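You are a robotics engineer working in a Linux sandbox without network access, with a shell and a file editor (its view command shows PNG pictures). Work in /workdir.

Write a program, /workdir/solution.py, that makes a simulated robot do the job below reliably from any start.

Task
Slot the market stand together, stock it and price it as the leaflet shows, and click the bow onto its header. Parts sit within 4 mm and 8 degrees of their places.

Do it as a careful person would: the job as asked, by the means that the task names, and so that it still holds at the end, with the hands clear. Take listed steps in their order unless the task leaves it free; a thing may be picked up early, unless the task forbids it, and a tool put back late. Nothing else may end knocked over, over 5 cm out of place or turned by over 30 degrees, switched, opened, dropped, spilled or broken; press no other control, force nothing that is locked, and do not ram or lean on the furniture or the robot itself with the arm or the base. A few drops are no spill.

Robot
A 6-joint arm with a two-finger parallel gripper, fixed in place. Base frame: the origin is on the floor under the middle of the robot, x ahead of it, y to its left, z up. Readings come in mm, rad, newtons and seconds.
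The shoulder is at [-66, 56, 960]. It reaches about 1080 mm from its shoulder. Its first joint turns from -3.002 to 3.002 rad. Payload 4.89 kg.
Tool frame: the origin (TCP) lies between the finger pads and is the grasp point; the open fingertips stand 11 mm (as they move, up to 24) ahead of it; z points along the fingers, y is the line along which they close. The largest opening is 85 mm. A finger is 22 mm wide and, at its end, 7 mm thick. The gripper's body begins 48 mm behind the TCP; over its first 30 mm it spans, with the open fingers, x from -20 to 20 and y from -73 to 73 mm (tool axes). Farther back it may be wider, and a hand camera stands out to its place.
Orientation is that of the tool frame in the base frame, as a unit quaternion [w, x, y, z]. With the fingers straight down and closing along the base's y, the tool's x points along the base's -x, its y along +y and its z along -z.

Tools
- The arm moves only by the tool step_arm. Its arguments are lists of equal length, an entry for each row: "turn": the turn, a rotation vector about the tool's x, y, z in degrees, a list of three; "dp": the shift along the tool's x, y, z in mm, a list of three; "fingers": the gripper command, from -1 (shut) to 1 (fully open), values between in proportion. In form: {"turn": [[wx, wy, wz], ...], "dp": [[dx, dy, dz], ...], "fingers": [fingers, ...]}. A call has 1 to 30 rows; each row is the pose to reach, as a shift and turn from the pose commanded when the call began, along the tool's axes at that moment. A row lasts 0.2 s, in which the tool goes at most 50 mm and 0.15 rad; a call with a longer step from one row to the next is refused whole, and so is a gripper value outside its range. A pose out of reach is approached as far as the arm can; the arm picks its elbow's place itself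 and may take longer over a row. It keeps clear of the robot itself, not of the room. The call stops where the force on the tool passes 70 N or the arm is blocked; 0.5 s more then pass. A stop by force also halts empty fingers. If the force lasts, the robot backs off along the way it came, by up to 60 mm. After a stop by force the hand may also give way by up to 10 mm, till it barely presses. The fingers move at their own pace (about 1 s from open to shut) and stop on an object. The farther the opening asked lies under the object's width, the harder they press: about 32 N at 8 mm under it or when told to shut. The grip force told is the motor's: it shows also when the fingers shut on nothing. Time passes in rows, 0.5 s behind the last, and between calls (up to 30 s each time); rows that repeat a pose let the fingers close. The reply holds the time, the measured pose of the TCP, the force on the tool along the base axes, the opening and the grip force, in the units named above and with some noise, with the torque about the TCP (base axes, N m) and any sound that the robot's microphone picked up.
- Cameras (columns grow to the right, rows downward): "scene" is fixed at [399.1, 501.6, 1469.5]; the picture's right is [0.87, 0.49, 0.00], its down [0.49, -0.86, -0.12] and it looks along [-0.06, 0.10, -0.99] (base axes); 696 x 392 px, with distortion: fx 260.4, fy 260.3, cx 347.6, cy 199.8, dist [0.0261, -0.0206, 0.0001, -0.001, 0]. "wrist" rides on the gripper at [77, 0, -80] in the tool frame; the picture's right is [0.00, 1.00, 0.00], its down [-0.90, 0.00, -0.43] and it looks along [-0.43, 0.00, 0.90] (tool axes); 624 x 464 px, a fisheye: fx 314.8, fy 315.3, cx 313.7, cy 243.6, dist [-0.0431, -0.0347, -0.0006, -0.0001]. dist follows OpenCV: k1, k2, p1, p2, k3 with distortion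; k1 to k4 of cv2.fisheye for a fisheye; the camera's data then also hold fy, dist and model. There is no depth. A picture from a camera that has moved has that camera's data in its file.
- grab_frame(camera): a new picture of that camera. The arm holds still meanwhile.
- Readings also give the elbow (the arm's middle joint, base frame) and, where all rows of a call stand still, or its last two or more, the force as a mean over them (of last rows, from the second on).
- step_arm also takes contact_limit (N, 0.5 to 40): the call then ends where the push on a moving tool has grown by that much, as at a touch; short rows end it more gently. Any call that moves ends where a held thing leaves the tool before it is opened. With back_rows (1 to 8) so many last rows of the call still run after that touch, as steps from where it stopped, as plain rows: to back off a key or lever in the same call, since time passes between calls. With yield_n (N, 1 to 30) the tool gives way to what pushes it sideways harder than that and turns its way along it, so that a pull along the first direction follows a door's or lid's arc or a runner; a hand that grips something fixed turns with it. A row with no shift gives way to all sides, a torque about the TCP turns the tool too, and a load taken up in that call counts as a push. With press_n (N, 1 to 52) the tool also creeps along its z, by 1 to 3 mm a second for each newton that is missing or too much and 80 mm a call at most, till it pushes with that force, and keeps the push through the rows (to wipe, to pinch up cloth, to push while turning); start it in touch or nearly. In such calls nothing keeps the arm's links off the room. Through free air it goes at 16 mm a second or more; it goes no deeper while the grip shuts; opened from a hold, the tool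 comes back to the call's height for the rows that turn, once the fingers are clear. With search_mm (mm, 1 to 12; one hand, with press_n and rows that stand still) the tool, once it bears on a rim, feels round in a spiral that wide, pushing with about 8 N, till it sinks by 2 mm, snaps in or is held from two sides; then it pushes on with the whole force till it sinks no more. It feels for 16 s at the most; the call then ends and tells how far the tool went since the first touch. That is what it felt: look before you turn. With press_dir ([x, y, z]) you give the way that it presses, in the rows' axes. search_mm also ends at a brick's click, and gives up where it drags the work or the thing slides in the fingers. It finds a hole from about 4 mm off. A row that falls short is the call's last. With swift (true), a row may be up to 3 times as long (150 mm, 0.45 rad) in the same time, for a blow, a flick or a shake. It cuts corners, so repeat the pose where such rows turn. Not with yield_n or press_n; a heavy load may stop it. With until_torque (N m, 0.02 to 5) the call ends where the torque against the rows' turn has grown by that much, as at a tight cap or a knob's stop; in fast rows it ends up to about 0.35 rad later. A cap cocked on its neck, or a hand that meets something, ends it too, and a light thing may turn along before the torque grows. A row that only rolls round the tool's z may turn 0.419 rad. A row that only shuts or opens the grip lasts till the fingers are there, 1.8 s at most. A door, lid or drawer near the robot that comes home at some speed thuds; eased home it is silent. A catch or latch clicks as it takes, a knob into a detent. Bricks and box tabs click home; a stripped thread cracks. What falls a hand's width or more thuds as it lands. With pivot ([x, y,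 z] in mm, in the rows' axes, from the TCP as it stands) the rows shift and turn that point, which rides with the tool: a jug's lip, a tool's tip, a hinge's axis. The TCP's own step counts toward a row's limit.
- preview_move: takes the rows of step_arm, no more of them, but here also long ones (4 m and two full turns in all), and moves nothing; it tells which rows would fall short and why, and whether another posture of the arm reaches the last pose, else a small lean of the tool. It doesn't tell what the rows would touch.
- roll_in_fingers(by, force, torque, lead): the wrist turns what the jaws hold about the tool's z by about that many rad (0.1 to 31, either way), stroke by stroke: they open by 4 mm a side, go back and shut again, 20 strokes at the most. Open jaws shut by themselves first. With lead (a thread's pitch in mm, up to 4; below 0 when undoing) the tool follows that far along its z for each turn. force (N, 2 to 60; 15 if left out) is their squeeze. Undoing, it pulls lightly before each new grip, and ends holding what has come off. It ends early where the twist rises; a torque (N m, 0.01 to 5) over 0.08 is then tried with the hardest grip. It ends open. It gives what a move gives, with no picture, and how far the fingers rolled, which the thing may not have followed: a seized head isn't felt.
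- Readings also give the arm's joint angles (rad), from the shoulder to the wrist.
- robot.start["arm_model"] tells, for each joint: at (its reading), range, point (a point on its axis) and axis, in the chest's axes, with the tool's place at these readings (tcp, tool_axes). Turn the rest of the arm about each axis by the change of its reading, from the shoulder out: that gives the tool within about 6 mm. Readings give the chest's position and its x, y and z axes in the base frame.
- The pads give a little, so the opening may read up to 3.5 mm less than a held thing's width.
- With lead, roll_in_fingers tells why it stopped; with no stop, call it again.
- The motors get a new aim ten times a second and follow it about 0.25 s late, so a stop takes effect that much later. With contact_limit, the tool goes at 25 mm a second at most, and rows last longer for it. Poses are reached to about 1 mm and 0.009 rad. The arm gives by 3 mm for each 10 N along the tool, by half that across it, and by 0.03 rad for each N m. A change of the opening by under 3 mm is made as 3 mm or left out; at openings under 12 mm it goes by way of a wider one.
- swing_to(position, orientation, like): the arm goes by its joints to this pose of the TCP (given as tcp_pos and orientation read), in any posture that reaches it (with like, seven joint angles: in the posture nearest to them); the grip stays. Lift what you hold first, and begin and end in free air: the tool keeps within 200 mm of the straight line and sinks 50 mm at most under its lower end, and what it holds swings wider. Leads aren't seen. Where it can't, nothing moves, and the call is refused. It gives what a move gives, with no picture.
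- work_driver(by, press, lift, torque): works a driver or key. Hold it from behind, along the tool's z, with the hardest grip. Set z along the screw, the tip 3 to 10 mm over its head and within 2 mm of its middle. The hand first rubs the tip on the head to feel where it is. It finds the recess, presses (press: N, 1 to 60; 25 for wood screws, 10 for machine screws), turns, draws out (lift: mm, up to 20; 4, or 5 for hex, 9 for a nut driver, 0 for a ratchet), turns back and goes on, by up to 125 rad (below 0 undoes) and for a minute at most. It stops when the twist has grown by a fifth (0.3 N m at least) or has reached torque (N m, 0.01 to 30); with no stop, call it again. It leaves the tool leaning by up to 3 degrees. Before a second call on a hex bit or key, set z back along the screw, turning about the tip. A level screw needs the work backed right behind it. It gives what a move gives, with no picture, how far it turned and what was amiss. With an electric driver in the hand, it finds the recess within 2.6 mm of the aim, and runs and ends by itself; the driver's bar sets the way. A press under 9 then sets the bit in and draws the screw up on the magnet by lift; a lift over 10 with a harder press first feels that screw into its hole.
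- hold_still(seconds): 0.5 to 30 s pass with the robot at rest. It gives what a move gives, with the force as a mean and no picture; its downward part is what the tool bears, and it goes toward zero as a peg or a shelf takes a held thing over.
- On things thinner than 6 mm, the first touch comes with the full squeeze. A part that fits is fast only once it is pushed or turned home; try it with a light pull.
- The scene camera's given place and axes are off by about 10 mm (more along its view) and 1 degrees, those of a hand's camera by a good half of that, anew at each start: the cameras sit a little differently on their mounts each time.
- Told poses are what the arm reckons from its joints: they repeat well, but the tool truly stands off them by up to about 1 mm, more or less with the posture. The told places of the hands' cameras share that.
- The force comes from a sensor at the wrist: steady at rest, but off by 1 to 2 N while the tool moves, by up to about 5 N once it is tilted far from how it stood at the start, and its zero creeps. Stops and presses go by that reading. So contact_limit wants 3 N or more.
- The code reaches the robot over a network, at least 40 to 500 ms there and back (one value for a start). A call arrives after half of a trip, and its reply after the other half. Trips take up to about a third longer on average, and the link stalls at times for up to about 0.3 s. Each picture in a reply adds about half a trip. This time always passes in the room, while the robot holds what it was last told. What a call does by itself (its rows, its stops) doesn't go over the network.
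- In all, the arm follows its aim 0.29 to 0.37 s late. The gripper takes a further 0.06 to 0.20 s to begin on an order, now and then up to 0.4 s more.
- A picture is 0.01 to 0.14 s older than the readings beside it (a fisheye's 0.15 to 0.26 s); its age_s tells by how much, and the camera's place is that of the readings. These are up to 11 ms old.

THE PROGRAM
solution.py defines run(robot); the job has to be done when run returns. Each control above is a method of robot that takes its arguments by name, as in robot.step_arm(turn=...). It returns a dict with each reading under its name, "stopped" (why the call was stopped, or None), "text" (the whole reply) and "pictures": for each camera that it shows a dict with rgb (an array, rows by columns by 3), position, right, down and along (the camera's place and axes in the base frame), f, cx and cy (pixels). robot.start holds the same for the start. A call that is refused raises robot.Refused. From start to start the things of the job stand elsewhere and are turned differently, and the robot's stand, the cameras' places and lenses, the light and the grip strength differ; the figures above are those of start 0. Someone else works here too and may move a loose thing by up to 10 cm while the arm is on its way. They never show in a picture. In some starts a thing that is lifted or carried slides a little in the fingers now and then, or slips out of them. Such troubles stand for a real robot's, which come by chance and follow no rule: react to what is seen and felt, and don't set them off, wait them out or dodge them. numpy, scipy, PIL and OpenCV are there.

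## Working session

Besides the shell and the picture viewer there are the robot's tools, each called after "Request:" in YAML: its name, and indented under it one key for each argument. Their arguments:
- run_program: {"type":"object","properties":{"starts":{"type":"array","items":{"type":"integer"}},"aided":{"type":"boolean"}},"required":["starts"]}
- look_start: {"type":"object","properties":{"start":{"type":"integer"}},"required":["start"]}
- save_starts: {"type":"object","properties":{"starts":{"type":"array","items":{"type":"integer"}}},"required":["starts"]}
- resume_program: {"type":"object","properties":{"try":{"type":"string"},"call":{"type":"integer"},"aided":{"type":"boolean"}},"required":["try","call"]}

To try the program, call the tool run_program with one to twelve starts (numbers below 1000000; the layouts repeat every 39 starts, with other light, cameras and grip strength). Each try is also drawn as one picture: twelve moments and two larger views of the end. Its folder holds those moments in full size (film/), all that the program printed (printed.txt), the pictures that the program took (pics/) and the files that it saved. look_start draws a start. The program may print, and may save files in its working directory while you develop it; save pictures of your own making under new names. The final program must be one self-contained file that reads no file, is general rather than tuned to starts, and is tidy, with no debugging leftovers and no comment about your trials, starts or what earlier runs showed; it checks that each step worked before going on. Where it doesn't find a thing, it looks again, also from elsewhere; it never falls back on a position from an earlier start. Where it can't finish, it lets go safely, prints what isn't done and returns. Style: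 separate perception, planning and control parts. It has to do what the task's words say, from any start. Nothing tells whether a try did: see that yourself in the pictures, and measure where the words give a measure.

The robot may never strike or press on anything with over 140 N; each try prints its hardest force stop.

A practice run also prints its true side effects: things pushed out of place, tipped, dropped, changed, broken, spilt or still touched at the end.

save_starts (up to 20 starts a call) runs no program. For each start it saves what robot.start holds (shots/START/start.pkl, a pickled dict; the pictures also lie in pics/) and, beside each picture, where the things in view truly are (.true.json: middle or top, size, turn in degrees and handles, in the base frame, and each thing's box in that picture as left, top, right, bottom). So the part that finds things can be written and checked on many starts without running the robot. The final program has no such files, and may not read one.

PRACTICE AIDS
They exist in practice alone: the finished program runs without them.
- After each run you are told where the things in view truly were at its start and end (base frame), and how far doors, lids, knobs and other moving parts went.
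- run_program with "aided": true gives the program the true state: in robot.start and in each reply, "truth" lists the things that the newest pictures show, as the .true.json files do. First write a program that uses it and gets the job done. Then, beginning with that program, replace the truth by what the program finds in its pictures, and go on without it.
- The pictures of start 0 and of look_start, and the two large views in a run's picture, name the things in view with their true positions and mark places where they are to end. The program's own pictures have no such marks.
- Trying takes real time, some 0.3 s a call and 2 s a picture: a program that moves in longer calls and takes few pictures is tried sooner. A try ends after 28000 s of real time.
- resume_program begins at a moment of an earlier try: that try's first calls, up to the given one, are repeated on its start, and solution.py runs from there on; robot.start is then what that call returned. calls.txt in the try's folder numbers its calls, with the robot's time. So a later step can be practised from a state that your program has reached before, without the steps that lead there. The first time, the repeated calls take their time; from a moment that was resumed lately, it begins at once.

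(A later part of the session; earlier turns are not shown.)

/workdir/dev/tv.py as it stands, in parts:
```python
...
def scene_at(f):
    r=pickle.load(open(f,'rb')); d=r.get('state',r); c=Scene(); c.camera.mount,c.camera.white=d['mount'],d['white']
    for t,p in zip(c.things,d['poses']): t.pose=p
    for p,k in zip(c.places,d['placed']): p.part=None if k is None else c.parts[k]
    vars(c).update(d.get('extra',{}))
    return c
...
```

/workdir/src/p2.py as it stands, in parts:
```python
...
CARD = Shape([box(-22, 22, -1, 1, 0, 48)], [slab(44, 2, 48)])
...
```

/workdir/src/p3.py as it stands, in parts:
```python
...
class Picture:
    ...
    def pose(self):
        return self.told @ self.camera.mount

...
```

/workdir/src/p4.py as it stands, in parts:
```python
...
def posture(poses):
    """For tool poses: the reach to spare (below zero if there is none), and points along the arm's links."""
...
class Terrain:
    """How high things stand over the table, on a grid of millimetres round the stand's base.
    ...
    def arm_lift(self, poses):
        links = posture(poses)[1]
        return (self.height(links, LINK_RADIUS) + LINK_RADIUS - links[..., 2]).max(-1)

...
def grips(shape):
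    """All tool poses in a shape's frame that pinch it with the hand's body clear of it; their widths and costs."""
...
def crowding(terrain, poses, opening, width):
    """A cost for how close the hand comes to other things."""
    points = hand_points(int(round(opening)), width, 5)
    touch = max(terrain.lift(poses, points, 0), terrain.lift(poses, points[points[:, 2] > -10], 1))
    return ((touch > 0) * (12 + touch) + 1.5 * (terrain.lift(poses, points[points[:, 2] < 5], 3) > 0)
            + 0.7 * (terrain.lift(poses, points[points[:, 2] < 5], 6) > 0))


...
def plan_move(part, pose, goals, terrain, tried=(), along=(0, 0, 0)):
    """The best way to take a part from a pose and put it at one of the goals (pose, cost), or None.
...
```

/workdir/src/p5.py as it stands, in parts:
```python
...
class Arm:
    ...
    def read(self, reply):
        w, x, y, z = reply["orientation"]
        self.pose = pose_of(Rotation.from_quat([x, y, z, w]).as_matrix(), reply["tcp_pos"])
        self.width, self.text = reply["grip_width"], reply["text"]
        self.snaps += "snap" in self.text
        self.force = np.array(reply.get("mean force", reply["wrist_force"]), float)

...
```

```bash
cd /workdir; for r in 6192 6319; do echo == $r; grep -n "blue card\|^FILL\|^DROP\|final" runs/054_start$r/log.txt | awk '/FILL blue card/{f=1} f' | cut -c1-150 | head -32; done; MAX=40 W=200 python dev/sum.py 054_start6319 | tail -18
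```

```text
== 6192
383:FILL blue card after call 599
384:MOVE blue card cost 0.6 [ 0.  0. 33.] 0 16.0 [  0.  -0. -83.]
386:  confirm blue card 0.73 0.88 [-0.1 -2.8 -0.1] [-1.7  0.  -0.5]
388:  confirm blue card 0.88 0.82 [-0.6 -0.1 -0. ] [ 0.   0.  -0.1]
389:  confirm blue card 0.78 0.85 [-0. -0.  0.] [-0.1  0.  -0. ]
390:  gripped blue card 1.9 [0.2 0.1 0.1] [ 0.1 -0.1 -0.1]
398:  misfit blue card 0.67 0.8 [ 0.6 -0.1  0. ] [-0.  -0.  -0.2]
399:  confirm blue card 0.70 0.8 [0.6 0.1 0. ] [-0.4 -0.  -0. ]
400:FILL header after call 629
421:FILL bow after call 660
445:DROP bow [453.4 -74.4  30.5] [83.  15.3  2.2]
461:final review
478:  misfit blue card 0.71 0.85 [ 0.4 -0.7 -0. ] [-1.5  0.  -1.6]
530:DROP bow [  0.7 102.4 259.4] [ -0.2  -9.  179.5]
546:final review
573:  misfit blue card 0.69 0.85 [ 0.2 -1.7  0.3] [-12.1  -0.   -0.6]
575:  misfit blue card 0.67 0.77 [ 0.5 -1.2  0.3] [-11.   -0.1   0.2]
578:  misfit blue card 0.60 0.79 [ 0.7 -1.9  0.4] [-12.5  -0.2   0.7]
616:  confirm blue card 0.15 0.0 [0.3 1.1 0. ] [-0.9  0.  -0.3]
617:  confirm blue card 0.16 0.0 [-0.2  1.2  0. ] [-1.1  0.  -0.3]
618:  confirm blue card 0.12 0.0 [ 0.2  0.9 -0. ] [-0.1  0.  -0.4]
619:  search blue card 0.60 0.86 [-229.8  -16.7  123.8] [-14.8  -0.2   8.8]
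624:  confirm blue card 0.15 0.0 [-0.1  1.1 -0. ] [-0.4  0.  -0.2]
625:  confirm blue card 0.17 0.0 [-0.1  1.2 -0. ] [-0.2  0.  -0.3]
626:  confirm blue card 0.11 0.0 [-0.1 -1.4  0. ] [-0.3  0.   0.5]
627:  search blue card 0.71 0.85 [-230.3  -13.9  123. ] [-10.6  -0.7   5.2]
646:FILL yellow card after call 1022
651:FILL green card after call 1034
656:FILL blue card after call 1046
657:SET blue card it leans, and there is no way to take it
658:SET blue card it leans, and there is no way to take it
659:final review
== 6319
537:FILL blue card after call 882
538:MOVE blue card cost 0.6 [ 0.  0. 33.] 0 16.0 [  0.  -0. -82.]
540:  confirm blue card 0.69 0.89 [-0.5  0.1  0. ] [-1.6  0.  -0.2]
542:  confirm blue card 0.85 0.86 [-0.3 -0.4 -0. ] [-0.2  0.  -0.2]
543:  confirm blue card 0.71 0.89 [ 0.1 -0.   0. ] [-0.1  0.  -0.1]
544:  gripped blue card 2.2 [-0.4  0.3 -0.1] [-0.1  0.1  0.2]
552:  misfit blue card 0.65 0.8 [-0.2 -0.1  0. ] [-8.  -0.1  0.2]
555:  misfit blue card 0.64 0.85 [-0.3  0.1  0.1] [-7.4 -0.   0.1]
556:SET blue card it does not sit right
557:STRAIGHTEN blue card cost 0.4 [  0.  -0. -82.]
559:  misfit blue card 0.72 0.81 [-0.1 -1.   0.1] [-2.5 -0.  -0.2]
560:  confirm blue card 0.70 0.81 [-0.2  0.4  0. ] [-0.8  0.   0. ]
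561:FILL header after call 932
598:FILL bow after call 987
660:final review
677:  misfit blue card 0.65 0.86 [-0.6 -1.1 -0.1] [ 5.6 -0.  -0.9]
679:  misfit blue card 0.75 0.88 [-0.4  0.4  0.1] [9.2 0.  0.1]
682:  misfit blue card 0.80 0.92 [-0.6  0.4  0.2] [9.3 0.  0.1]
688:  confirm blue card 0.15 0.0 [-0.1  0.7  0. ] [-1.5  0.  -0.1]
689:  confirm blue card 0.16 0.0 [-0.3  1.1  0. ] [-1.2  0.   0.3]
690:  confirm blue card 0.14 0.0 [-0.2  0.9  0. ] [-1.1  0.  -0.1]
691:  search blue card 0.71 0.82 [-232.8   23.1  122.1] [5.7 0.  0.4]
696:  confirm blue card 0.17 0.0 [-0.6 -0.2  0. ] [ 0.1  0.  -0.2]
697:  confirm blue card 0.18 0.0 [-0.7 -0.2  0. ] [ 0.9 -0.  -0.3]
698:  confirm blue card 0.12 0.0 [ 0.2 -0.2  0. ] [0.6 0.  0.2]
699:  search blue card 0.74 0.92 [-232.9   25.6  122.3] [8.7 0.1 0.6]
700:FILL blue card after call 1146
701:SET blue card it leans, and there is no way to take it
702:SET blue card it leans, and there is no way to take it
703:final review
721:SET not done blue card it leans, and there is no way to take it
   SET back shelf it slipped out of the fingers
green candle c0.0 [0 0 24] 0 54.0 [0 -0 22]
   SET astray purple candle 0.0
   SET green candle things have been moved
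yellow card c0.6 [0 0 33] 0 16.0 [0 -0 100] g2.2
   call 781 1346.0 [483.7, 295.2, 841.8] 0.0 stopped in row 3: the held thing left the tool; the com
   DROP yellow card [322. -108.7 24.1] [-4. 0.1 -0.6]
   SET yellow card it slipped out of the fingers R:pinkfizzer M0.74 0.98 [0.3 -1.5 2. ] [-0.7 0.2 60. ] R:greencandle M0.70 0.89 [-0.2 -3. 0.5] [-1.8 1.2 0. ] R:bluelotion M0.63 0.75 [-0.5 3. 1.1] [2.
blue card c0.6 [0 0 33] 0 16.0 [0 -0 -82] g2.2 |0.4 f0.4 M0.65 0.8 [-0.2 -0.1 0. ] [-8. -0.1 0.2] M0.64 0.85 [-0.3 0.1 0.1] [-7.4 -0. 0.1]
   SET blue card it does not sit right
header c0.6 [0 0 36] 0 20.0 [0 -0 -77] g6.1 |20.7 w16.2 w13.2 |18.6 w16.2 w12.2 |23.3 w18.7 w18.4 |21.0 w11.8 w7.1 f-3.7
bow c5.3 [0 -9 40] 0.0 85 [8 -6 34]
   call 1024 1763.9 [595.8, 198.3, 793.0] 65.5 stopped in row 1: the held thing left the tool; the c g65.5
   SET bow it does not sit right
bow c2.1 [0 -8 34] 0.0 85 [58 -14 13] g65.2 H0.78(-0,-0,0) H0.64(-0,1,0) |9.7 w7.1 snap f0.3 R:pinkfizzer M0.72 0.97 [0.7 -1.6 2.1] [-0.8 -0.4 60.1] R:greencandle M0.69 0.88 [-0.1 -2.5 0.5] [-1.5 1. 0
   SET blue card it leans, and there is no way to take it
   SET blue card it leans, and there is no way to take it R:pinkfizzer M0.73 0.97 [0.4 -1.6 2. ] [-0.8 0.3 60.1] R:greencandle M0.67 0.89 [0.2 -2.9 0.5] [-1.8 0.8 0.1] R:bluelotion M0.65 0.78 [-0.4 3.
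   SET not done blue card it leans, and there is no way to take it
```

```bash
cd /workdir; MAX=40 W=240 python dev/sum.py 054_start6235; grep -n "pink lotion\|^FILL.*lotion\|final" runs/054_start6235/log.txt | cut -c1-150 | head -50
```

```text
== 054_start6235
name strip c8.9 [1 0 18] 6 12 [-1 -5 -77] g6.0 H0.73(-0,5,-0) |-4.2
   SET name strip there is nothing under it
name strip c9.0 [1 0 18] 6 12 [-1 -5 103]
   SET astray blue lotion 0.03369535393359376
   SET name strip things have been moved
blue lotion c0.0 [0 0 27] 0 54.0 [0 -0 16] g40.0 |0.6 f0.6 M0.00 0.7 [-0. -0.1 0. ] [0. 0. -0.]
pink lotion c0.2 [0 0 27] 0 54.0 [0 -0 73] g39.5 |1.3 f1.3 M0.00 0.7 [-0. -0.1 0. ] [0. 0. 0.]
yellow card c0.5 [0 0 33] 0 16.0 [0 -0 95] g2.0 |0.1 f0.1 M0.77 0.84 [0.1 0.5 0.1] [9.3 -0. 0.1] M0.70 0.75 [0.1 0.5 0. ] [9.3 0. 0.2]
   SET yellow card it does not sit right
bow c0.1 [0 0 29] 0 85 [0 -0 10] g66.0 H0.56(0,0,-1) H0.60(2,2,0) |2.3 snap f0.9 R:bluelotion M0.00 0.83 [0.3 0.2 0. ] [0. 0. 0.1] R:bluelotion M0.00 0.68 [0.3 0.2 0. ] [0. 0. 0.1] R:pinklotion M0.00 0.82 [-0.7 -0.2 -0. ] [0. 0. 0.] R:pinkl
pink lotion c52.2 [0 1 37] 0 43.0 [14 -6 23]
   SET pink lotion things have been moved M0.00 0.69 [-1. 0.8 1.8] [2.2 0.2 9.1] M0.57 0.68 [-1.2 1.4 1.8] [2.7 0.3 9.1] R:bluelotion M0.00 0.83 [-0.1 -0.2 -0. ] [0. 0. 0.] R:bluelotion M0.00 0.72 [-0.1 -0.2 -0. ] [0. 0. 0.] R:pinklotion M0
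pink lotion c54.1 [0 2 38] 0 43.0 [29 -7 13]
   SET pink lotion things have been moved M0.00 0.72 [-0.8 0.7 1.6] [2. 0.4 -11.2] M0.00 0.71 [-0.9 0.8 1.6] [2. 0.4 -11.2]
pink lotion c54.6 [1 2 38] 0 54.0 [18 -24 53]
   SET pink lotion things have been moved M0.00 0.72 [-0.9 0.4 1.5] [1.9 0.6 -13.9] M0.00 0.71 [-0.9 0.5 1.5] [1.9 0.6 -13.9]
pink lotion c57.7 [1 2 32] 0 46.0 [15 -2 7]
   SET pink lotion things have been moved M0.00 0.75 [-1. -0.1 1.6] [1.6 0.4 -4.8] M0.00 0.73 [-1. 0.1 1.6] [1.6 0.4 -4.8]
pink lotion c59.1 [0 1 37] 0 43.0 [14 -6 23]
   SET pink lotion things have been moved M0.00 0.7 [-0.7 0.7 1.8] [2.1 0. 8.7] M0.55 0.72 [-0.7 -0.9 2.6] [2. 0.3 8.7] R:bluelotion M0.00 0.83 [-0.2 -0.2 -0. ] [0. 0. 0.] R:bluelotion M0.00 0.73 [-0.2 -0.2 -0. ] [0. 0. 0.] R:pinklotion M0.
   SET not done pink lotion the work was broken off
31:  twin pink fizzer 0.59 pink lotion 0.32
37:  search pink lotion 0.67 0.72 [22.3 55.1  8. ] [ 0.   0.  45.4]
107:final review
323:FILL blue lotion after call 520
345:FILL pink lotion after call 559
346:MOVE pink lotion cost 0.2 [ 0.  0. 27.] 0 54.0 [ 0. -0. 73.]
348:  confirm pink lotion 0.47 0.73 [0.7 0.2 0. ] [ 0.  0. -0.]
350:  confirm pink lotion 0.48 0.75 [0.4 0.7 0. ] [ 0.  0. -0.]
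351:  confirm pink lotion 0.43 0.74 [-0.2 -0.2  0. ] [ 0.  0. -0.]
352:  gripped pink lotion 39.5 [-0.4  0.1 -0.3] [0.  0.  0.1]
362:  misfit pink lotion 0.00 0.7 [-0.  -0.1  0. ] [0. 0. 0.]
365:  misfit pink lotion 0.54 0.62 [-0.8 -0.3  1.1] [ 0.6  0.1 -0. ]
366:  confirm pink lotion 0.49 0.62 [-0.7 -0.7 -0. ] [0. 0. 0.]
367:FILL green lotion after call 598
485:final review
504:  misfit pink lotion 0.00 0.82 [-0.7 -0.2 -0. ] [0. 0. 0.]
506:  misfit pink lotion 0.00 0.74 [-0.7 -0.2 -0. ] [0. 0. 0.]
509:  misfit pink lotion 0.00 0.74 [-0.4 -0.5 -0. ] [ 0.  0. -0.]
519:  search pink lotion 0.67 0.64 [-341.4   49.9  122. ] [ 0.   0.  -0.1]
524:  search pink lotion 0.59 0.65 [-341.5   51.3  123.7] [ 1.8  0.1 17.2]
525:FILL pink lotion after call 864
527:  misfit pink lotion 0.00 0.71 [-0.8  0.5  1.7] [ 1.8  0.1 17.3]
530:  misfit pink lotion 0.00 0.7 [-0.8  0.4  1.7] [ 1.8  0.1 17.3]
531:MOVE pink lotion cost 52.2 [ 0.  1. 37.] 0 43.0 [14. -6. 23.]
533:  confirm pink lotion 0.48 0.68 [-0.3  0.6 -0. ] [-0.  0. -0.]
534:SET pink lotion things have been moved
539:  search pink lotion 0.67 0.64 [-341.3   49.9  122. ] [ 0.   0.  -0.1]
544:  search pink lotion 0.60 0.65 [-341.6   51.8  123.8] [2.2 0.1 9.1]
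546:  misfit pink lotion 0.00 0.69 [-1.   0.8  1.8] [2.2 0.2 9.1]
549:  misfit pink lotion 0.57 0.68 [-1.2  1.4  1.8] [2.7 0.3 9.1]
550:  confirm pink lotion 0.58 0.68 [-0.  -0.2  0. ] [-0.  0.  0.]
551:final review
570:  misfit pink lotion 0.00 0.79 [-1.   0.7  1.8] [2.2 0.2 9.1]
572:  misfit pink lotion 0.00 0.69 [-1.   0.7  1.8] [2.2 0.2 9.1]
575:  misfit pink lotion 0.00 0.69 [-1.   0.5  1.8] [2.2 0.1 9.1]
585:  search pink lotion 0.66 0.64 [-341.4   50.   122. ] [ 0.   0.  -0.1]
590:  search pink lotion 0.60 0.65 [-341.3   51.1  123.7] [ 1.6  0.2 -3.6]
591:FILL pink lotion after call 986
593:  misfit pink lotion 0.00 0.73 [-0.6  0.4  1.7] [ 1.6  0.2 -3.6]
596:  misfit pink lotion 0.00 0.72 [-0.7  0.2  1.7] [ 1.6  0.2 -3.6]
597:MOVE pink lotion cost 54.1 [ 0.  2. 38.] 0 43.0 [29. -7. 13.]
599:  confirm pink lotion 0.41 0.77 [ 0.   1.4 -0. ] [-0.  0.  0.]
600:SET pink lotion things have been moved
605:  search pink lotion 0.69 0.65 [-341.2   50.   122. ] [ 0.   0.  -0.1]
610:  search pink lotion 0.60 0.63 [-341.5   51.6  123.6] [  2.    0.4 -11.3]
612:  misfit pink lotion 0.00 0.72 [-0.8  0.7  1.6] [  2.    0.4 -11.2]
615:  misfit pink lotion 0.00 0.71 [-0.9  0.8  1.6] [  2.    0.4 -11.2]
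616:MOVE pink lotion cost 54.6 [ 1.  2. 38.] 0 54.0 [ 18. -24.  53.]
618:  confirm pink lotion 0.42 0.61 [ 0.9  0.9 -0. ] [-0.  0.  0.]
619:SET pink lotion things have been moved
```

```bash
cd /workdir; cat dev/tv.py | head -60; ls runs/054_start6192/s*.pkl | tail -3; ls runs/054_start6319/s*.pkl | tail -3
```

```text
import sys,pickle,glob,time,os
for f in sorted(glob.glob('/workdir/src/p[1-9].py')): exec(compile(open(f).read(),f,'exec'))
np.set_printoptions(suppress=True,precision=2,linewidth=200)
U=np.array([1,-1,0])/2**.5; V=np.array([1,1,0])/2**.5
CAM_IN_HAND=pose_of(np.column_stack([[0,1,0],unit([-0.903,0,-0.4296]),unit([-0.4296,0,0.903])]),[77,0,-80.])
def loadp(f,cam,w=85):
    r=pickle.load(open(f,'rb')); d=r['pictures']['wrist']
    if 'pose' in r: hand=pose_of(r['pose'][1],r['pose'][0]); w=r['pose'][2]
    else: hand=pose_of(np.column_stack([d['right'],d['down'],d['along']]),d['position'])@inv(CAM_IN_HAND)
    p=Picture(d,cam,hand,w); p.truth=r.get('truth'); p.file=f; p.rgb=d['rgb']; return p
def draw(p,things,marks=None,s=2,skin=False):
    im=cv2.resize(np.clip(p.image[:,:,::-1]*1.15,0,255).astype(np.uint8),None,fx=s,fy=s,interpolation=cv2.INTER_CUBIC)
    for t in marks or things:
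        if t.pose is None: continue
        e=Edges(p,t,things,3,t.pose)
        sup=(e.weights*np.exp(-.5*(e.offsets/.7)**2)).max(1) if len(e.offsets) else []
        for q,k in zip(e.pixels,sup): cv2.circle(im,tuple(((q+.5)*s*16-8).astype(int)),16,(0,255,0) if k>.4 else (0,0,255),-1,cv2.LINE_AA,4)
    return im[::-1,::-1]
def tpose(t,shape):
    return shift(t['centre'])@turn(Z,t['yaw'])@shift(-shape.middle)
def show(T,ref=np.eye(4)):
    D=inv(ref)@T; return '%s %s'%(D[:3,3].round(2),rotation_between(np.eye(4),D).round(2))
def note(*a): print(*a)
def scene_at(f):
    r=pickle.load(open(f,'rb')); d=r.get('state',r); c=Scene(); c.camera.mount,c.camera.white=d['mount'],d['white']
    for t,p in zip(c.things,d['poses']): t.pose=p
    for p,k in zip(c.places,d['placed']): p.part=None if k is None else c.parts[k]
    vars(c).update(d.get('extra',{}))
    return c
def pf(run,k): return '/workdir/runs/%s/p%03d.pkl'%(run,k)
def truth_off(p,t):
    if not p.truth: return None
    b=min(p.truth,key=lambda q:np.linalg.norm(q['centre']-t.middle)); return (t.pose[:3,:3].T@(t.middle-b['centre'])).round(1)
runs/054_start6192/s1034.pkl
runs/054_start6192/s1046.pkl
runs/054_start6192/s1058.pkl
runs/054_start6319/s0987.pkl
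runs/054_start6319/s1146.pkl
runs/054_start6319/s1158.pkl
```

```bash
cd /workdir; cat > dev/t60.py <<'E'
exec(open('/workdir/dev/tv.py').read())
for f in ('054_start6192/s1046','054_start6319/s1146'):
    c=scene_at('/workdir/runs/%s.pkl'%f)
    pl=[p for p in c.places if p.name=='blue card'][0]; card=[p for p in c.parts if p.name=='blue card'][0]
    T=Terrain(c.base,c.tray,[t for t in c.things if t is not card])
    poses,widths,costs=grips(CARD)
    print(f, plan_move(card,pl.pose,[(pl.pose,0)],T))
    for g,w,k in zip(poses,widths,costs):
        p=pl.pose@g
        tilt=np.degrees(np.arctan2(g[0,2],-g[2,2]))
        if abs(tilt)<=80 and abs(round(tilt))%10==0 and k==0 and tilt<10:
            print(round(tilt), 'y',round(g[1,1]), 'spare %.0f arm %.0f crowd %.1f'%(posture(p)[0],T.arm_lift(p),crowding(T,p,14,2)))
E
python dev/t60.py
```

```text
054_start6192/s1046 None
10 y 1 spare 74 arm 36 crowd 67.0
0 y 1 spare 82 arm 26 crowd 63.9
-10 y 1 spare 90 arm -23 crowd 67.0
-20 y 1 spare 97 arm -15 crowd 71.6
-30 y 1 spare 102 arm -2 crowd 77.5
-40 y 1 spare 106 arm -228 crowd 84.5
-50 y 1 spare 62 arm -206 crowd 92.4
-60 y 1 spare 26 arm -181 crowd 96.9
-70 y 1 spare -0 arm -153 crowd 101.0
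-80 y 1 spare -16 arm -123 crowd 105.1
10 y -1 spare 74 arm 36 crowd 67.0
0 y -1 spare 82 arm 26 crowd 63.9
-10 y -1 spare 90 arm -23 crowd 67.0
-20 y -1 spare 97 arm -15 crowd 71.6
-30 y -1 spare 102 arm -2 crowd 77.5
-40 y -1 spare 106 arm -228 crowd 84.5
-50 y -1 spare 62 arm -206 crowd 92.4
-60 y -1 spare 26 arm -181 crowd 96.9
-70 y -1 spare -0 arm -153 crowd 101.0
-80 y -1 spare -16 arm -123 crowd 105.1
054_start6319/s1146 None
10 y 1 spare 140 arm 36 crowd 67.0
0 y 1 spare 148 arm 26 crowd 63.8
-10 y 1 spare 156 arm -23 crowd 67.0
-20 y 1 spare 164 arm -15 crowd 71.6
-30 y 1 spare 163 arm -2 crowd 77.5
-40 y 1 spare 110 arm -228 crowd 84.5
-50 y 1 spare 65 arm -206 crowd 92.4
-60 y 1 spare 31 arm -181 crowd 100.9
-70 y 1 spare 6 arm -153 crowd 105.4
-80 y 1 spare -9 arm -123 crowd 109.6
10 y -1 spare 160 arm 36 crowd 67.0
0 y -1 spare 152 arm 26 crowd 63.8
-10 y -1 spare 144 arm -23 crowd 67.0
-20 y -1 spare 136 arm -15 crowd 71.6
-30 y -1 spare 127 arm -2 crowd 77.5
-40 y -1 spare 110 arm -228 crowd 84.5
-50 y -1 spare 65 arm -206 crowd 92.4
-60 y -1 spare 31 arm -181 crowd 100.9
-70 y -1 spare 6 arm -153 crowd 105.4
-80 y -1 spare -9 arm -123 crowd 109.6
```

```bash
cd /workdir; cat > dev/t61.py <<'E'
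import re,glob,numpy as np,sys
R=[]
for f in sorted(sum([glob.glob('/workdir/runs/%s_*/steps.txt'%r) for r in sys.argv[1:]],[])):
    prev=None
    for l in open(f):
        m=re.match(r'(\d+) ([\d.]+) rows (\d+) \[(.*?)\] \[(.*?)\] (\S+) (.*?)-> \[(.*?)\] \[(.*?)\] \[(.*?)\] (\S+) (\S+)',l)
        if not m: continue
        F=np.array([float(x) for x in m[9].split(',')]); t=np.linalg.norm([float(x) for x in m[5].split()]); d=np.linalg.norm([float(x) for x in m[4].split()])
        if prev is not None and int(m[3])>3 and not m[7].strip() and float(m[12])>10 and d>30 and float(m[11])>1:
            R.append((np.linalg.norm((F-prev)[:2]),t,d,f.split('/')[3],m[1]))
        prev=F
A=np.array([r[:3] for r in R]); print(len(A))
for a,b in ((0,5),(5,15),(15,30),(30,60),(60,200)):
    k=(A[:,1]>=a)&(A[:,1]<b); print(a,b,k.sum(),np.percentile(A[k,0],[50,90,99,100]).round(1))
for r in sorted(R,reverse=True)[:12]: print('%.1f turn %.0f d %.0f'%r[:3],*r[3:])
E
python dev/t61.py 040 044 045 054
```

```text
1667
0 5 1030 [0.5 1.  1.7 6.8]
5 15 363 [0.5 0.9 1.6 7.4]
15 30 68 [0.5 1.1 1.5 1.6]
30 60 151 [ 0.6  1.   1.6 15.9]
60 200 55 [ 0.6  1.1  9.6 17.9]
17.9 turn 72 d 133 044_start5126 10697
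15.9 turn 35 d 90 044_start5126 624
7.4 turn 5 d 155 054_start6439 493
6.8 turn 0 d 351 054_start6439 491
4.5 turn 0 d 31 054_start6319 967
3.4 turn 0 d 30 045_start5827 736
2.5 turn 75 d 358 045_start5627 1008
2.2 turn 0 d 33 044_start5309 657
2.0 turn 2 d 325 054_start6032 581
1.8 turn 0 d 42 040_start4247 117
1.8 turn 62 d 244 045_start5707 311
1.8 turn 3 d 315 044_start5509 403
```

```bash
cd /workdir; MAX=12 W=200 python dev/sum.py 054_start6032 054_start6072 054_start6112 054_start6152 054_start6278 054_start6279 054_start6359 054_start6399 | sed 's/ R:.*//' | grep -v "^   call"
```

```text
== 054_start6032
green candle c0.0 [0 0 24] 0 54.0 [0 -0 16] g39.8 H0.63(-0,16,-1)
   SET green candle it has slid in the fingers
green candle c0.0 [0 0 24] 0 54.0 [0 -0 36] g39.8 H0.65(4,-3,-6) |5.8 w5.7 w5.9 f5.9 |5.9 w5.8 w5.9 f5.9 |5.8 w5.8 w5.9 f5.9 |5.8 w5.6 w5.6 f5.6
blue card c0.5 [0 0 33] 0 16.0 [0 -0 93] g2.0 |0.3 f0.3 M0.67 0.79 [0.3 -2.5 -0.1] [1.7 -0.1 -0.1]
bow c5.3 [0 -9 38] 0.0 85 [0 -0 29] g64.0 H0.46(-2,-1,1) H0.56(-0,1,-1)
   SET bow it does not sit right
bow c1.9 [0 -7 33] 0.0 85 [54 -8 9] g65.1 H0.78(0,-0,-1) H0.73(-0,-2,-1) |1.6 snap f-0.1
== 054_start6072
   SET astray orange candle 0.1307215637105539
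   PULL front shelf [-28.4 -28.1 -0. ] cost 0.4
front shelf c0.4 [0 0 1] 0 70.0 [0 -0 -79] g56.0
yellow card c0.5 [0 0 33] 0 16.0 [0 -0 95] g2.0 |0.7 f0.7 M0.58 0.79 [-0.2 0.7 0.1] [10. 0. 0.] M0.57 0.73 [-0.3 0.6 -0. ] [9.7 0.1 0.1]
   SET yellow card it does not sit right M0.61 0.8 [-0.1 0.6 0.1] [9.7 0. -0. ] M0.60 0.76 [-0.2 0.6 0.2] [9.9 0. 0.1]
yellow card c0.7 [0 0 33] 0 16.0 [0 -0 -85] g2.0 |0.2 f0.2 M0.81 0.77 [0.3 3.3 -0.3] [1.1 -0. -0.1]
bow c5.2 [0 -9 38] 0.0 85 [0 -0 36] g66.4 H0.60(-2,-1,-1) H0.60(-0,0,-1)
   SET bow it does not sit right
bow c1.9 [0 -7 33] 0.0 85 [54 -9 9] g65.9 H0.79(-0,0,0) H0.71(-1,-1,0) |0.8 snap f-0.6
== 054_start6112
middle shelf c4.9 [-3 0 2] 6 67.0 [4 20 -78] g57.0 |7.8 w7.6 w7.5 f3.7 M0.84 [1.1 0.6 5.4] [0.2 2.3 -0.2] M0.85 [1.5 0.2 6. ] [0.2 2.8 0.1]
   SET back shelf it does not sit right
blue fizzer c1.6 [0 0 13] 0 54.0 [0 -0 56] g39.9 H0.53(5,-5,-2) |3.3 f3.3
yellow card c0.6 [0 0 33] 0 16.0 [0 -0 98] g2.1 |0.4 f0.4 M0.79 0.72 [-0.2 2.5 -0.3] [-1.2 -0. 0.1]
blue card c0.6 [0 0 33] 0 16.0 [0 -0 -84] g2.1 |0.6 f0.6 M0.79 0.76 [-0.1 -1.5 -0.1] [4.2 0. 0.3] M0.83 0.76 [-0.2 -1.5 -0.1] [4.3 -0. 0. ]
   SET blue card it does not sit right
bow c0.1 [0 0 29] 0 85 [0 -0 12] g66.8 H0.55(0,0,-0) H0.62(0,0,-0) snap |2.7
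== 054_start6152
bow c0.2 [0 -1 29] 0 85 [5 -2 21] g65.9 H0.56(0,0,-1) H0.61(1,1,0) snap |1.8
== 054_start6278
name strip c8.9 [1 0 18] 6 12 [-1 -5 97] g6.0 |9.3 w9.4 w9.4 |18.1 w11.7 w8.2 |9.9 w10.3 w10.2 |0.4 f0.4
   PULL front shelf [-26.7 -29.8 -0. ] cost 0.5
front shelf c0.5 [0 0 1] 0 70.0 [0 -0 -83] g56.0
blue lotion c0.0 [0 0 27] 0 54.0 [0 -0 -29]
   SET blue lotion it is not where it was seen
bow c3.5 [0 -9 40] 0.0 85 [10 2 -11] g66.5 H0.62(-1,-0,-1) H0.58(-1,1,0)
   PULL tray [-17.7 -17.7 -0. ] cost 0.3
tray c0.3 [12 -134 11] 0 26.0 [0 -0 74] g12.0
bow c2.0 [0 -8 34] 0.0 85 [60 -6 6] g66.0 H0.75(-0,-0,-0) H0.72(0,0,-0) snap |1.1
== 054_start6279
   PULL front shelf [-29.7 -26.8 -0. ] cost 0.4
front shelf c0.4 [0 0 1] 0 70.0 [0 -0 -80] g56.2
pink fizzer c0.0 [0 0 13] 0 54.0 [0 -0 -4] g40.2
   DROP pink fizzer [223.5 -41. 77.3] [-1.8 1.2 16.6]
   SET pink fizzer it slipped out of the fingers
pink fizzer c33.4 [2 -3 24] 0.0 54.0 [41 -44 -133]
   SET pink fizzer the fingers met something
pink fizzer c19.4 [-0 -2 23] 0.0 54.0 [30 2 -4] g44.5
   SET pink fizzer the fingers did not get it
   SET astray yellow fizzer 0.18051768671328558
== 054_start6359
left side c0.0 [0 -3 64] 0 20.0 [0 -0 5] g6.0 H0.63(3,1,0) |13.5 w9.8 w9.3 H0.71(-1,7,-0) |2.5 f1.8
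blue card c0.6 [0 0 33] 0 16.0 [0 -0 97] g2.0
   DROP blue card [283.5 -126.2 24.2] [-4.1 0.2 -0.8]
   SET blue card it slipped out of the fingers
blue card c0.7 [0 0 33] 0 16.0 [0 -0 -84] g2.0 |0.7 f0.7 M0.75 0.9 [-0.3 0.6 0.1] [9.9 -0. 0.2] M0.78 0.93 [-0.3 0.6 0.2] [10. -0. 0.2]
   SET blue card it does not sit right
bow c0.1 [0 0 29] 0 85 [0 -0 11] g65.3 H0.56(0,1,-1) H0.57(0,0,0) snap |1.8 M0.00 0.99 [0.1 0.1 -0. ] [-0. -0. 180.] M0.52 0.99 [0.4 -1.7 -0. ] [-0.4 4.4 179.9]
== 054_start6399
name strip c8.9 [-9 0 18] 6 12 [0 -0 91] g5.9 H0.79(0,4,-1) |9.1 w2.2 f-3.3
green candle c0.3 [-1 2 24] 0 54.0 [14 6 -24]
   SET astray purple candle 0.0
   SET green candle things have been moved
orange candle c0.7 [0 0 24] 0 54.0 [0 -0 42] g39.7
   DROP orange candle [194.1 -15. 69.7] [0.5 -0.1 -3.8]
   SET orange candle it slipped out of the fingers
orange candle c31.2 [-1 -4 32] 0.0 46.0 [71 24 -18] g40.0 H0.47(-0,0,5) H0.25(-1,1,1)
   SET orange candle it has shifted in the fingers
orange candle c16.9 [-2 -3 32] 0.0 54.0 [66 36 151] g39.7 |-0.0 f-0.0
```

```bash
cd /workdir; cat > dev/t62.py <<'E'
import re,glob,numpy as np,sys
n=0;bad=[];allv=[]
for f in sorted(sum([glob.glob('/workdir/runs/%s_*/log.txt'%r) for r in sys.argv[1:]],[])):
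    cur=None
    for l in open(f):
        l=re.sub(r'\s+',' ',l).strip()
        m=re.match(r'(MOVE|STRAIGHTEN) (\w+ card) .*\[(.*?)\]$',l)
        if m: cur=(m[1],m[2],m[3].split()[-1]); continue
        if l.startswith('MOVE'): cur=None
        if cur and l.startswith('misfit '+cur[1]):
            v=[float(x) for x in re.findall(r'-?\d+\.\d*',l)]
            n+=1; allv.append((v[-5],v[-3]))
            if abs(v[-3])>3.5: bad.append((f.split('/')[3],*cur,v[-5],v[-3]))
            cur=None
print(n,len(bad)); [print(*b) for b in bad]
A=np.array(allv); k=abs(A[:,1])<3.5; print(A[k].mean(0),A[k].std(0))
E
python dev/t62.py 040 044 045 054; grep -n "FILL yellow card" runs/054_start6072/log.txt; awk '$1>=585 && $1<=640' runs/054_start6072/steps.txt | cut -c1-170 | head -5
```

```text
149 13
040_start4365 MOVE yellow card -79. -2.6 3.6
040_start4365 MOVE blue card -81. -2.6 3.9
044_start5148 MOVE green card 93. 0.4 9.3
044_start5148 STRAIGHTEN green card -87. 0.4 9.4
044_start5148 MOVE blue card 93. -0.6 -9.2
044_start5229 MOVE green card 83. -2.9 -7.6
044_start5509 MOVE green card 93. -1.2 4.9
054_start6072 MOVE yellow card 95. 0.7 10.0
054_start6072 STRAIGHTEN yellow card -85. 0.6 9.7
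054_start6112 MOVE blue card -84. -1.5 4.2
054_start6235 MOVE yellow card 95. 0.5 9.3
054_start6319 MOVE blue card -82. -0.1 -8.0
054_start6359 MOVE blue card -84. 0.6 9.9
[-0.48148148 -0.70962963] [0.79220136 1.29453976]
360:FILL yellow card after call 569
585 934.3 rows 22 [239.2  -2.6  -5.3] [-4.2 -0.1 -2.3] -1.0  -> [451.4, 535.8, 900.8] [0.4, 0.8, 0.6] [-0.1, 0.08, -0.01] 2.0 23.4  [0.74, 0.51, 0.0, 1.57, 2.08, 1.57, 1.
586 935.4 rows 1 [-0.  0.  4.] [-0. -0. -0.] -1.0 {'contact_limit': 8} -> [451.6, 535.9, 897.0] [0.6, 0.8, 1.3] [-0.1, 0.11, 0.0] 2.0 23.8  [0.74, 0.51, 0.0, 1.57, 2.09, 
587 936.5 rows 1 [0. 0. 0.] [0. 0. 0.] -1.0  -> [451.6, 535.8, 896.9] [0.2, 0.4, 1.1] [-0.04, 0.06, 0.0] 2.0 23.8  [0.74, 0.51, 0.0, 1.57, 2.09, 1.57, 1.53] [209.1, 143.9
589 938.4 rows 3 [-0.7  0.5 13. ] [ 0.  0. -0.] -1.0 {'contact_limit': 6} -> [452.7, 535.5, 884.0] [-0.1, 1.7, 0.6] [-0.24, 0.02, 0.02] 2.0 24.0  [0.74, 0.52, 0.0, 1.59, 
590 939.5 rows 1 [-0.  0. -0.] [0. 0. 0.] -1.0  -> [452.7, 535.5, 884.2] [-0.4, 1.8, 0.7] [-0.26, -0.03, 0.02] 2.0 23.6  [0.74, 0.52, 0.0, 1.59, 2.12, 1.57, 1.52] [214.0,
```

```bash
cd /workdir; awk '$1>=590 && $1<=622' runs/054_start6072/steps.txt | cut -c1-175 | sed 's/  */ /g'; sed -n 360,392p runs/054_start6072/log.txt | cut -c1-120
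```

```text
590 939.5 rows 1 [-0. 0. -0.] [0. 0. 0.] -1.0 -> [452.7, 535.5, 884.2] [-0.4, 1.8, 0.7] [-0.26, -0.03, 0.02] 2.0 23.6 [0.74, 0.52, 0.0, 1.59, 2.12, 1.57, 1.52] [214.0, 148.
591 940.6 rows 1 [-0. -0. 1.] [0. 0. 0.] -1.0 -> [452.5, 535.5, 883.2] [0.4, 1.0, 0.9] [-0.13, 0.08, 0.02] 2.0 23.7 [0.74, 0.53, 0.0, 1.59, 2.12, 1.57, 1.52] [213.9, 147.9,
592 942.5 rows 5 [-0. -0. 18.2] [0. 0. 0.] -1.0 {'contact_limit': 4} -> [452.4, 535.6, 869.7] [0.4, 1.4, 1.1] [-0.14, 0.08, 0.01] 2.0 24.0 stopped in row 5: the force on the
593 943.8 rows 2 [-0. -0. 4.3] [0. 0. 0.] -1.0 {'contact_limit': 2} -> [452.4, 535.6, 869.7] [0.2, 1.4, 1.0] [-0.15, 0.04, 0.01] 2.0 23.7 stopped in row 2: the force on the
594 945.0 rows 1 [0. 0. 0.] [0. 0. 0.] -0.67 -> [452.4, 535.6, 869.7] [0.1, 1.2, 0.4] [-0.16, 0.05, 0.01] 14.0 0.1 [0.74, 0.55, 0.0, 1.6, 2.15, 1.57, 1.52] [218.9, 153.0, 13
595 949.0 rows 15 [ -2. -24.4 -78.8] [-20.1 -18.5 -93.7] -0.67 -> [436.2, 516.9, 948.1] [-0.5, -0.1, -0.6] [0.07, -0.06, -0.02] 14.0 0.0 [0.7, 0.29, 0.0, 1.94, 2.64, 1.5, -
596 951.1 rows 1 [ 0. 0. -0.] [0. 0. 0.] 1.0 -> [436.2, 516.9, 948.1] [-0.3, 0.0, -0.5] [0.04, -0.03, -0.01] 85.3 0.1 [0.7, 0.29, 0.0, 1.94, 2.64, 1.5, -0.16] [148.3, 83.9,
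597 952.2 rows 1 [ 0. 0. -0.] [-0. -0. -0.] 1.0 -> [436.2, 516.9, 948.1] [-0.3, -0.1, -0.5] [0.06, -0.04, -0.02] 85.3 0.1 [0.7, 0.29, 0.0, 1.94, 2.64, 1.5, -0.16] [148.3, 8
598 953.3 rows 1 [-0. -0. 0.] [0. 0. 0.] 1.0 -> [436.2, 516.9, 948.1] [-0.5, 0.2, -0.5] [0.02, -0.06, -0.03] 85.3 0.1 [0.7, 0.29, 0.0, 1.94, 2.64, 1.5, -0.16] [148.3, 83.9,
600 955.4 rows 1 [0. 0. 0.] [-0. 0. -0.] 1.0 -> [436.2, 516.9, 948.1] [-0.6, 0.1, -0.2] [0.03, -0.06, -0.03] 85.3 0.0 [0.7, 0.29, 0.0, 1.94, 2.64, 1.5, -0.16] [148.3, 83.9,
601 959.9 rows 18 [-19.4 -46.1 15.5] [-3.1 22.2 60.6] 1.0 -> [487.1, 506.0, 942.2] [-0.1, 1.1, -0.7] [-0.11, 0.01, 0.01] 85.3 0.1 [0.57, 0.42, 0.0, 1.63, 2.09, 1.31, 0.72] 
602 961.0 rows 1 [0. 0. 0.] [0. 0. 0.] 1.0 -> [487.1, 506.0, 942.2] [-0.7, 1.2, -0.8] [-0.11, -0.06, -0.01] 85.3 0.1 [0.57, 0.42, 0.0, 1.63, 2.09, 1.31, 0.72] [201.0, 98.1, 
604 962.4 rows 1 [0. 0. 0.] [-0. 0. -0.] 1.0 -> [487.1, 506.0, 942.2] [-0.2, 1.2, -0.5] [-0.14, 0.0, 0.02] 85.3 0.0 [0.57, 0.42, 0.0, 1.63, 2.09, 1.31, 0.72] [201.0, 98.1, 
605 966.5 rows 16 [83.2 25.6 17.6] [ 27.6 -17.4 -105.8] 1.0 -> [408.0, 546.4, 941.8] [-1.0, 0.1, 0.9] [-0.02, -0.07, -0.02] 85.3 0.0 [0.88, 0.36, 0.0, 1.83, 2.54, 1.78, -0
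606 967.6 rows 1 [-0. 0. -0.] [0. 0. 0.] 1.0 -> [408.1, 546.3, 941.8] [-0.9, -0.4, 1.1] [0.05, -0.04, 0.01] 85.3 0.0 [0.88, 0.36, 0.0, 1.83, 2.54, 1.78, -0.85] [150.0, 118.
608 971.0 rows 1 [0. 0. 0.] [-0. 0. 0.] 1.0 -> [408.1, 546.4, 941.8] [-0.8, -0.1, 0.8] [0.01, -0.04, -0.01] 85.3 0.1 [0.88, 0.36, 0.0, 1.83, 2.54, 1.78, -0.85] [150.0, 118
609 972.8 rows 1 [0. 0. 0.] [0. 0. 0.] -0.44 -> [408.1, 546.3, 941.8] [-1.0, -0.1, 1.2] [0.0, -0.05, -0.02] 23.7 0.1 [0.88, 0.36, 0.0, 1.83, 2.54, 1.78, -0.85] [150.0, 118.8
610 975.5 rows 9 [ 18.8 -21.7 59. ] [-23.3 -3.1 -37.5] -0.44 -> [452.5, 536.6, 894.5] [-0.6, 1.1, 0.7] [-0.14, -0.07, 0.0] 23.7 0.0 [0.74, 0.52, 0.0, 1.57, 2.09, 1.57, -1.
611 977.4 rows 5 [-0. 0. 25.] [0. 0. 0.] -0.44 {'contact_limit': 5} -> [452.3, 536.1, 869.7] [-0.2, 1.3, 1.6] [-0.16, -0.02, 0.0] 23.7 0.0 [0.74, 0.55, 0.0, 1.6, 2.14, 1.57,
612 978.5 rows 1 [0. 0. 0.] [0. 0. 0.] -0.44 -> [452.2, 536.0, 869.6] [0.2, 1.2, 1.6] [-0.15, 0.05, 0.0] 23.7 0.0 [0.74, 0.55, 0.0, 1.6, 2.14, 1.57, -1.62] [219.0, 153.1, 13
613 980.2 rows 1 [-0. 0. 0.] [0. 0. 0.] -1.0 -> [452.2, 536.0, 869.6] [-0.2, 1.1, 1.8] [-0.14, 0.0, 0.0] 2.0 23.3 [0.74, 0.55, 0.0, 1.6, 2.14, 1.57, -1.62] [219.0, 153.1, 
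614 981.5 rows 1 [-0. 0. 0.] [0. 0. 0.] -0.67 -> [452.2, 536.0, 869.6] [0.1, 1.3, 1.8] [-0.17, 0.04, 0.0] 14.0 0.0 [0.74, 0.55, 0.0, 1.6, 2.14, 1.57, -1.62] [219.0, 153.1,
615 985.3 rows 14 [ 2.1 25.1 -79.1] [ 18.1 -19.8 83.4] -0.67 -> [436.3, 517.2, 948.4] [-1.5, -0.7, 0.1] [0.1, -0.16, -0.05] 14.0 0.0 [0.7, 0.29, 0.0, 1.94, 2.65, 1.5, -0.
616 987.6 rows 1 [-0. 0. -0.] [0. 0. 0.] 1.0 -> [436.3, 517.2, 948.4] [-1.6, -0.4, 0.2] [0.07, -0.16, -0.06] 85.3 0.1 [0.7, 0.29, 0.0, 1.94, 2.65, 1.5, -0.16] [148.0, 84.2,
617 988.6 rows 1 [-0. 0. -0.] [ 0. -0. 0.] 1.0 -> [436.3, 517.2, 948.4] [-1.4, -0.6, 0.5] [0.07, -0.14, -0.05] 85.3 0.0 [0.7, 0.29, 0.0, 1.94, 2.65, 1.5, -0.16] [148.0, 84
618 989.7 rows 1 [-0. 0. -0.] [0. 0. 0.] 1.0 -> [436.3, 517.2, 948.4] [-1.9, -0.4, 0.2] [0.06, -0.22, -0.08] 85.3 0.0 [0.7, 0.29, 0.0, 1.94, 2.65, 1.5, -0.16] [148.0, 84.2,
620 991.5 rows 1 [0. 0. 0.] [-0. 0. 0.] 1.0 -> [436.3, 517.2, 948.4] [-1.5, -0.4, 0.6] [0.06, -0.15, -0.06] 85.3 0.0 [0.7, 0.29, 0.0, 1.94, 2.65, 1.5, -0.16] [148.0, 84.2,
621 996.0 rows 18 [-19.2 -45.8 16.2] [-3.1 22.7 60.4] 1.0 -> [486.4, 506.6, 941.9] [-0.2, 0.4, -0.9] [0.0, 0.02, 0.0] 85.3 0.0 [0.57, 0.42, 0.0, 1.63, 2.09, 1.31, 0.72] [20
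622 997.0 rows 1 [-0. 0. 0.] [0. 0. 0.] 1.0 -> [486.4, 506.6, 941.9] [0.1, 0.4, -1.0] [0.0, 0.06, 0.01] 85.3 0.1 [0.57, 0.42, 0.0, 1.63, 2.09, 1.31, 0.72] [201.1, 98.9, 13
FILL yellow card after call 569
MOVE yellow card cost 0.5 [ 0.  0. 33.] 0 16.0 [ 0. -0. 95.]
   pic 101 call 574 t 916.8
  confirm yellow card 0.80 0.84 [ 0.5 -1.1  0. ] [-2.2  0.  -0. ]
   pic 102 call 578 t 921.1
  confirm yellow card 0.83 0.76 [ 0.1 -0.4 -0. ] [-0.5  0.  -0.2]
  confirm yellow card 0.82 0.78 [-0.1 -0.  -0. ] [-0.   0.1 -0.1]
  gripped yellow card 2.0 [-0.2 -0.3  0.3] [0.2 0.1 0.1]
   pic 103 call 583 t 926.9
   pic 104 call 588 t 936.5
  confirm front shelf 0.68 None [0.1 0.1 0. ] [0. 0. 0.]
  place moved [0.7 0.4 0. ] [0. 0. 0.]
  seat 0 left 0.7 [0.4 1.4 1.1]
    firm 0.7 [0.2 1.4 1. ]
   pic 105 call 599 t 953.3
  misfit yellow card 0.58 0.79 [-0.2  0.7  0.1] [10.  0.  0.]
   pic 106 call 603 t 961.0
   pic 107 call 607 t 967.6
  misfit yellow card 0.57 0.73 [-0.3  0.6 -0. ] [9.7 0.1 0.1]
SET yellow card it does not sit right
STRAIGHTEN yellow card cost 0.5 [  0.  -0. -85.]
   pic 108 call 619 t 989.7
  misfit yellow card 0.61 0.8 [-0.1  0.6  0.1] [ 9.7  0.  -0. ]
   pic 109 call 623 t 997.0
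   pic 110 call 627 t 1003.7
  misfit yellow card 0.60 0.76 [-0.2  0.6  0.2] [9.9 0.  0.1]
MOVE yellow card cost 0.7 [ 0.  0. 33.] 0 16.0 [  0.  -0. -85.]
   pic 111 call 632 t 1012.9
  confirm yellow card 0.88 0.94 [-0.1 -0.4  0.1] [ 0.2  0.  -0.1]
   pic 112 call 636 t 1017.4
  confirm yellow card 0.88 0.97 [-0.1  0.3  0. ] [ 0.3  0.3 -0.2]
  confirm yellow card 0.88 0.94 [-0.1 -0.  -0. ] [ 0.  0. -0.]
  gripped yellow card 2.0 [-0.1 -0.4  0.2] [-0.  0.  0.]
```

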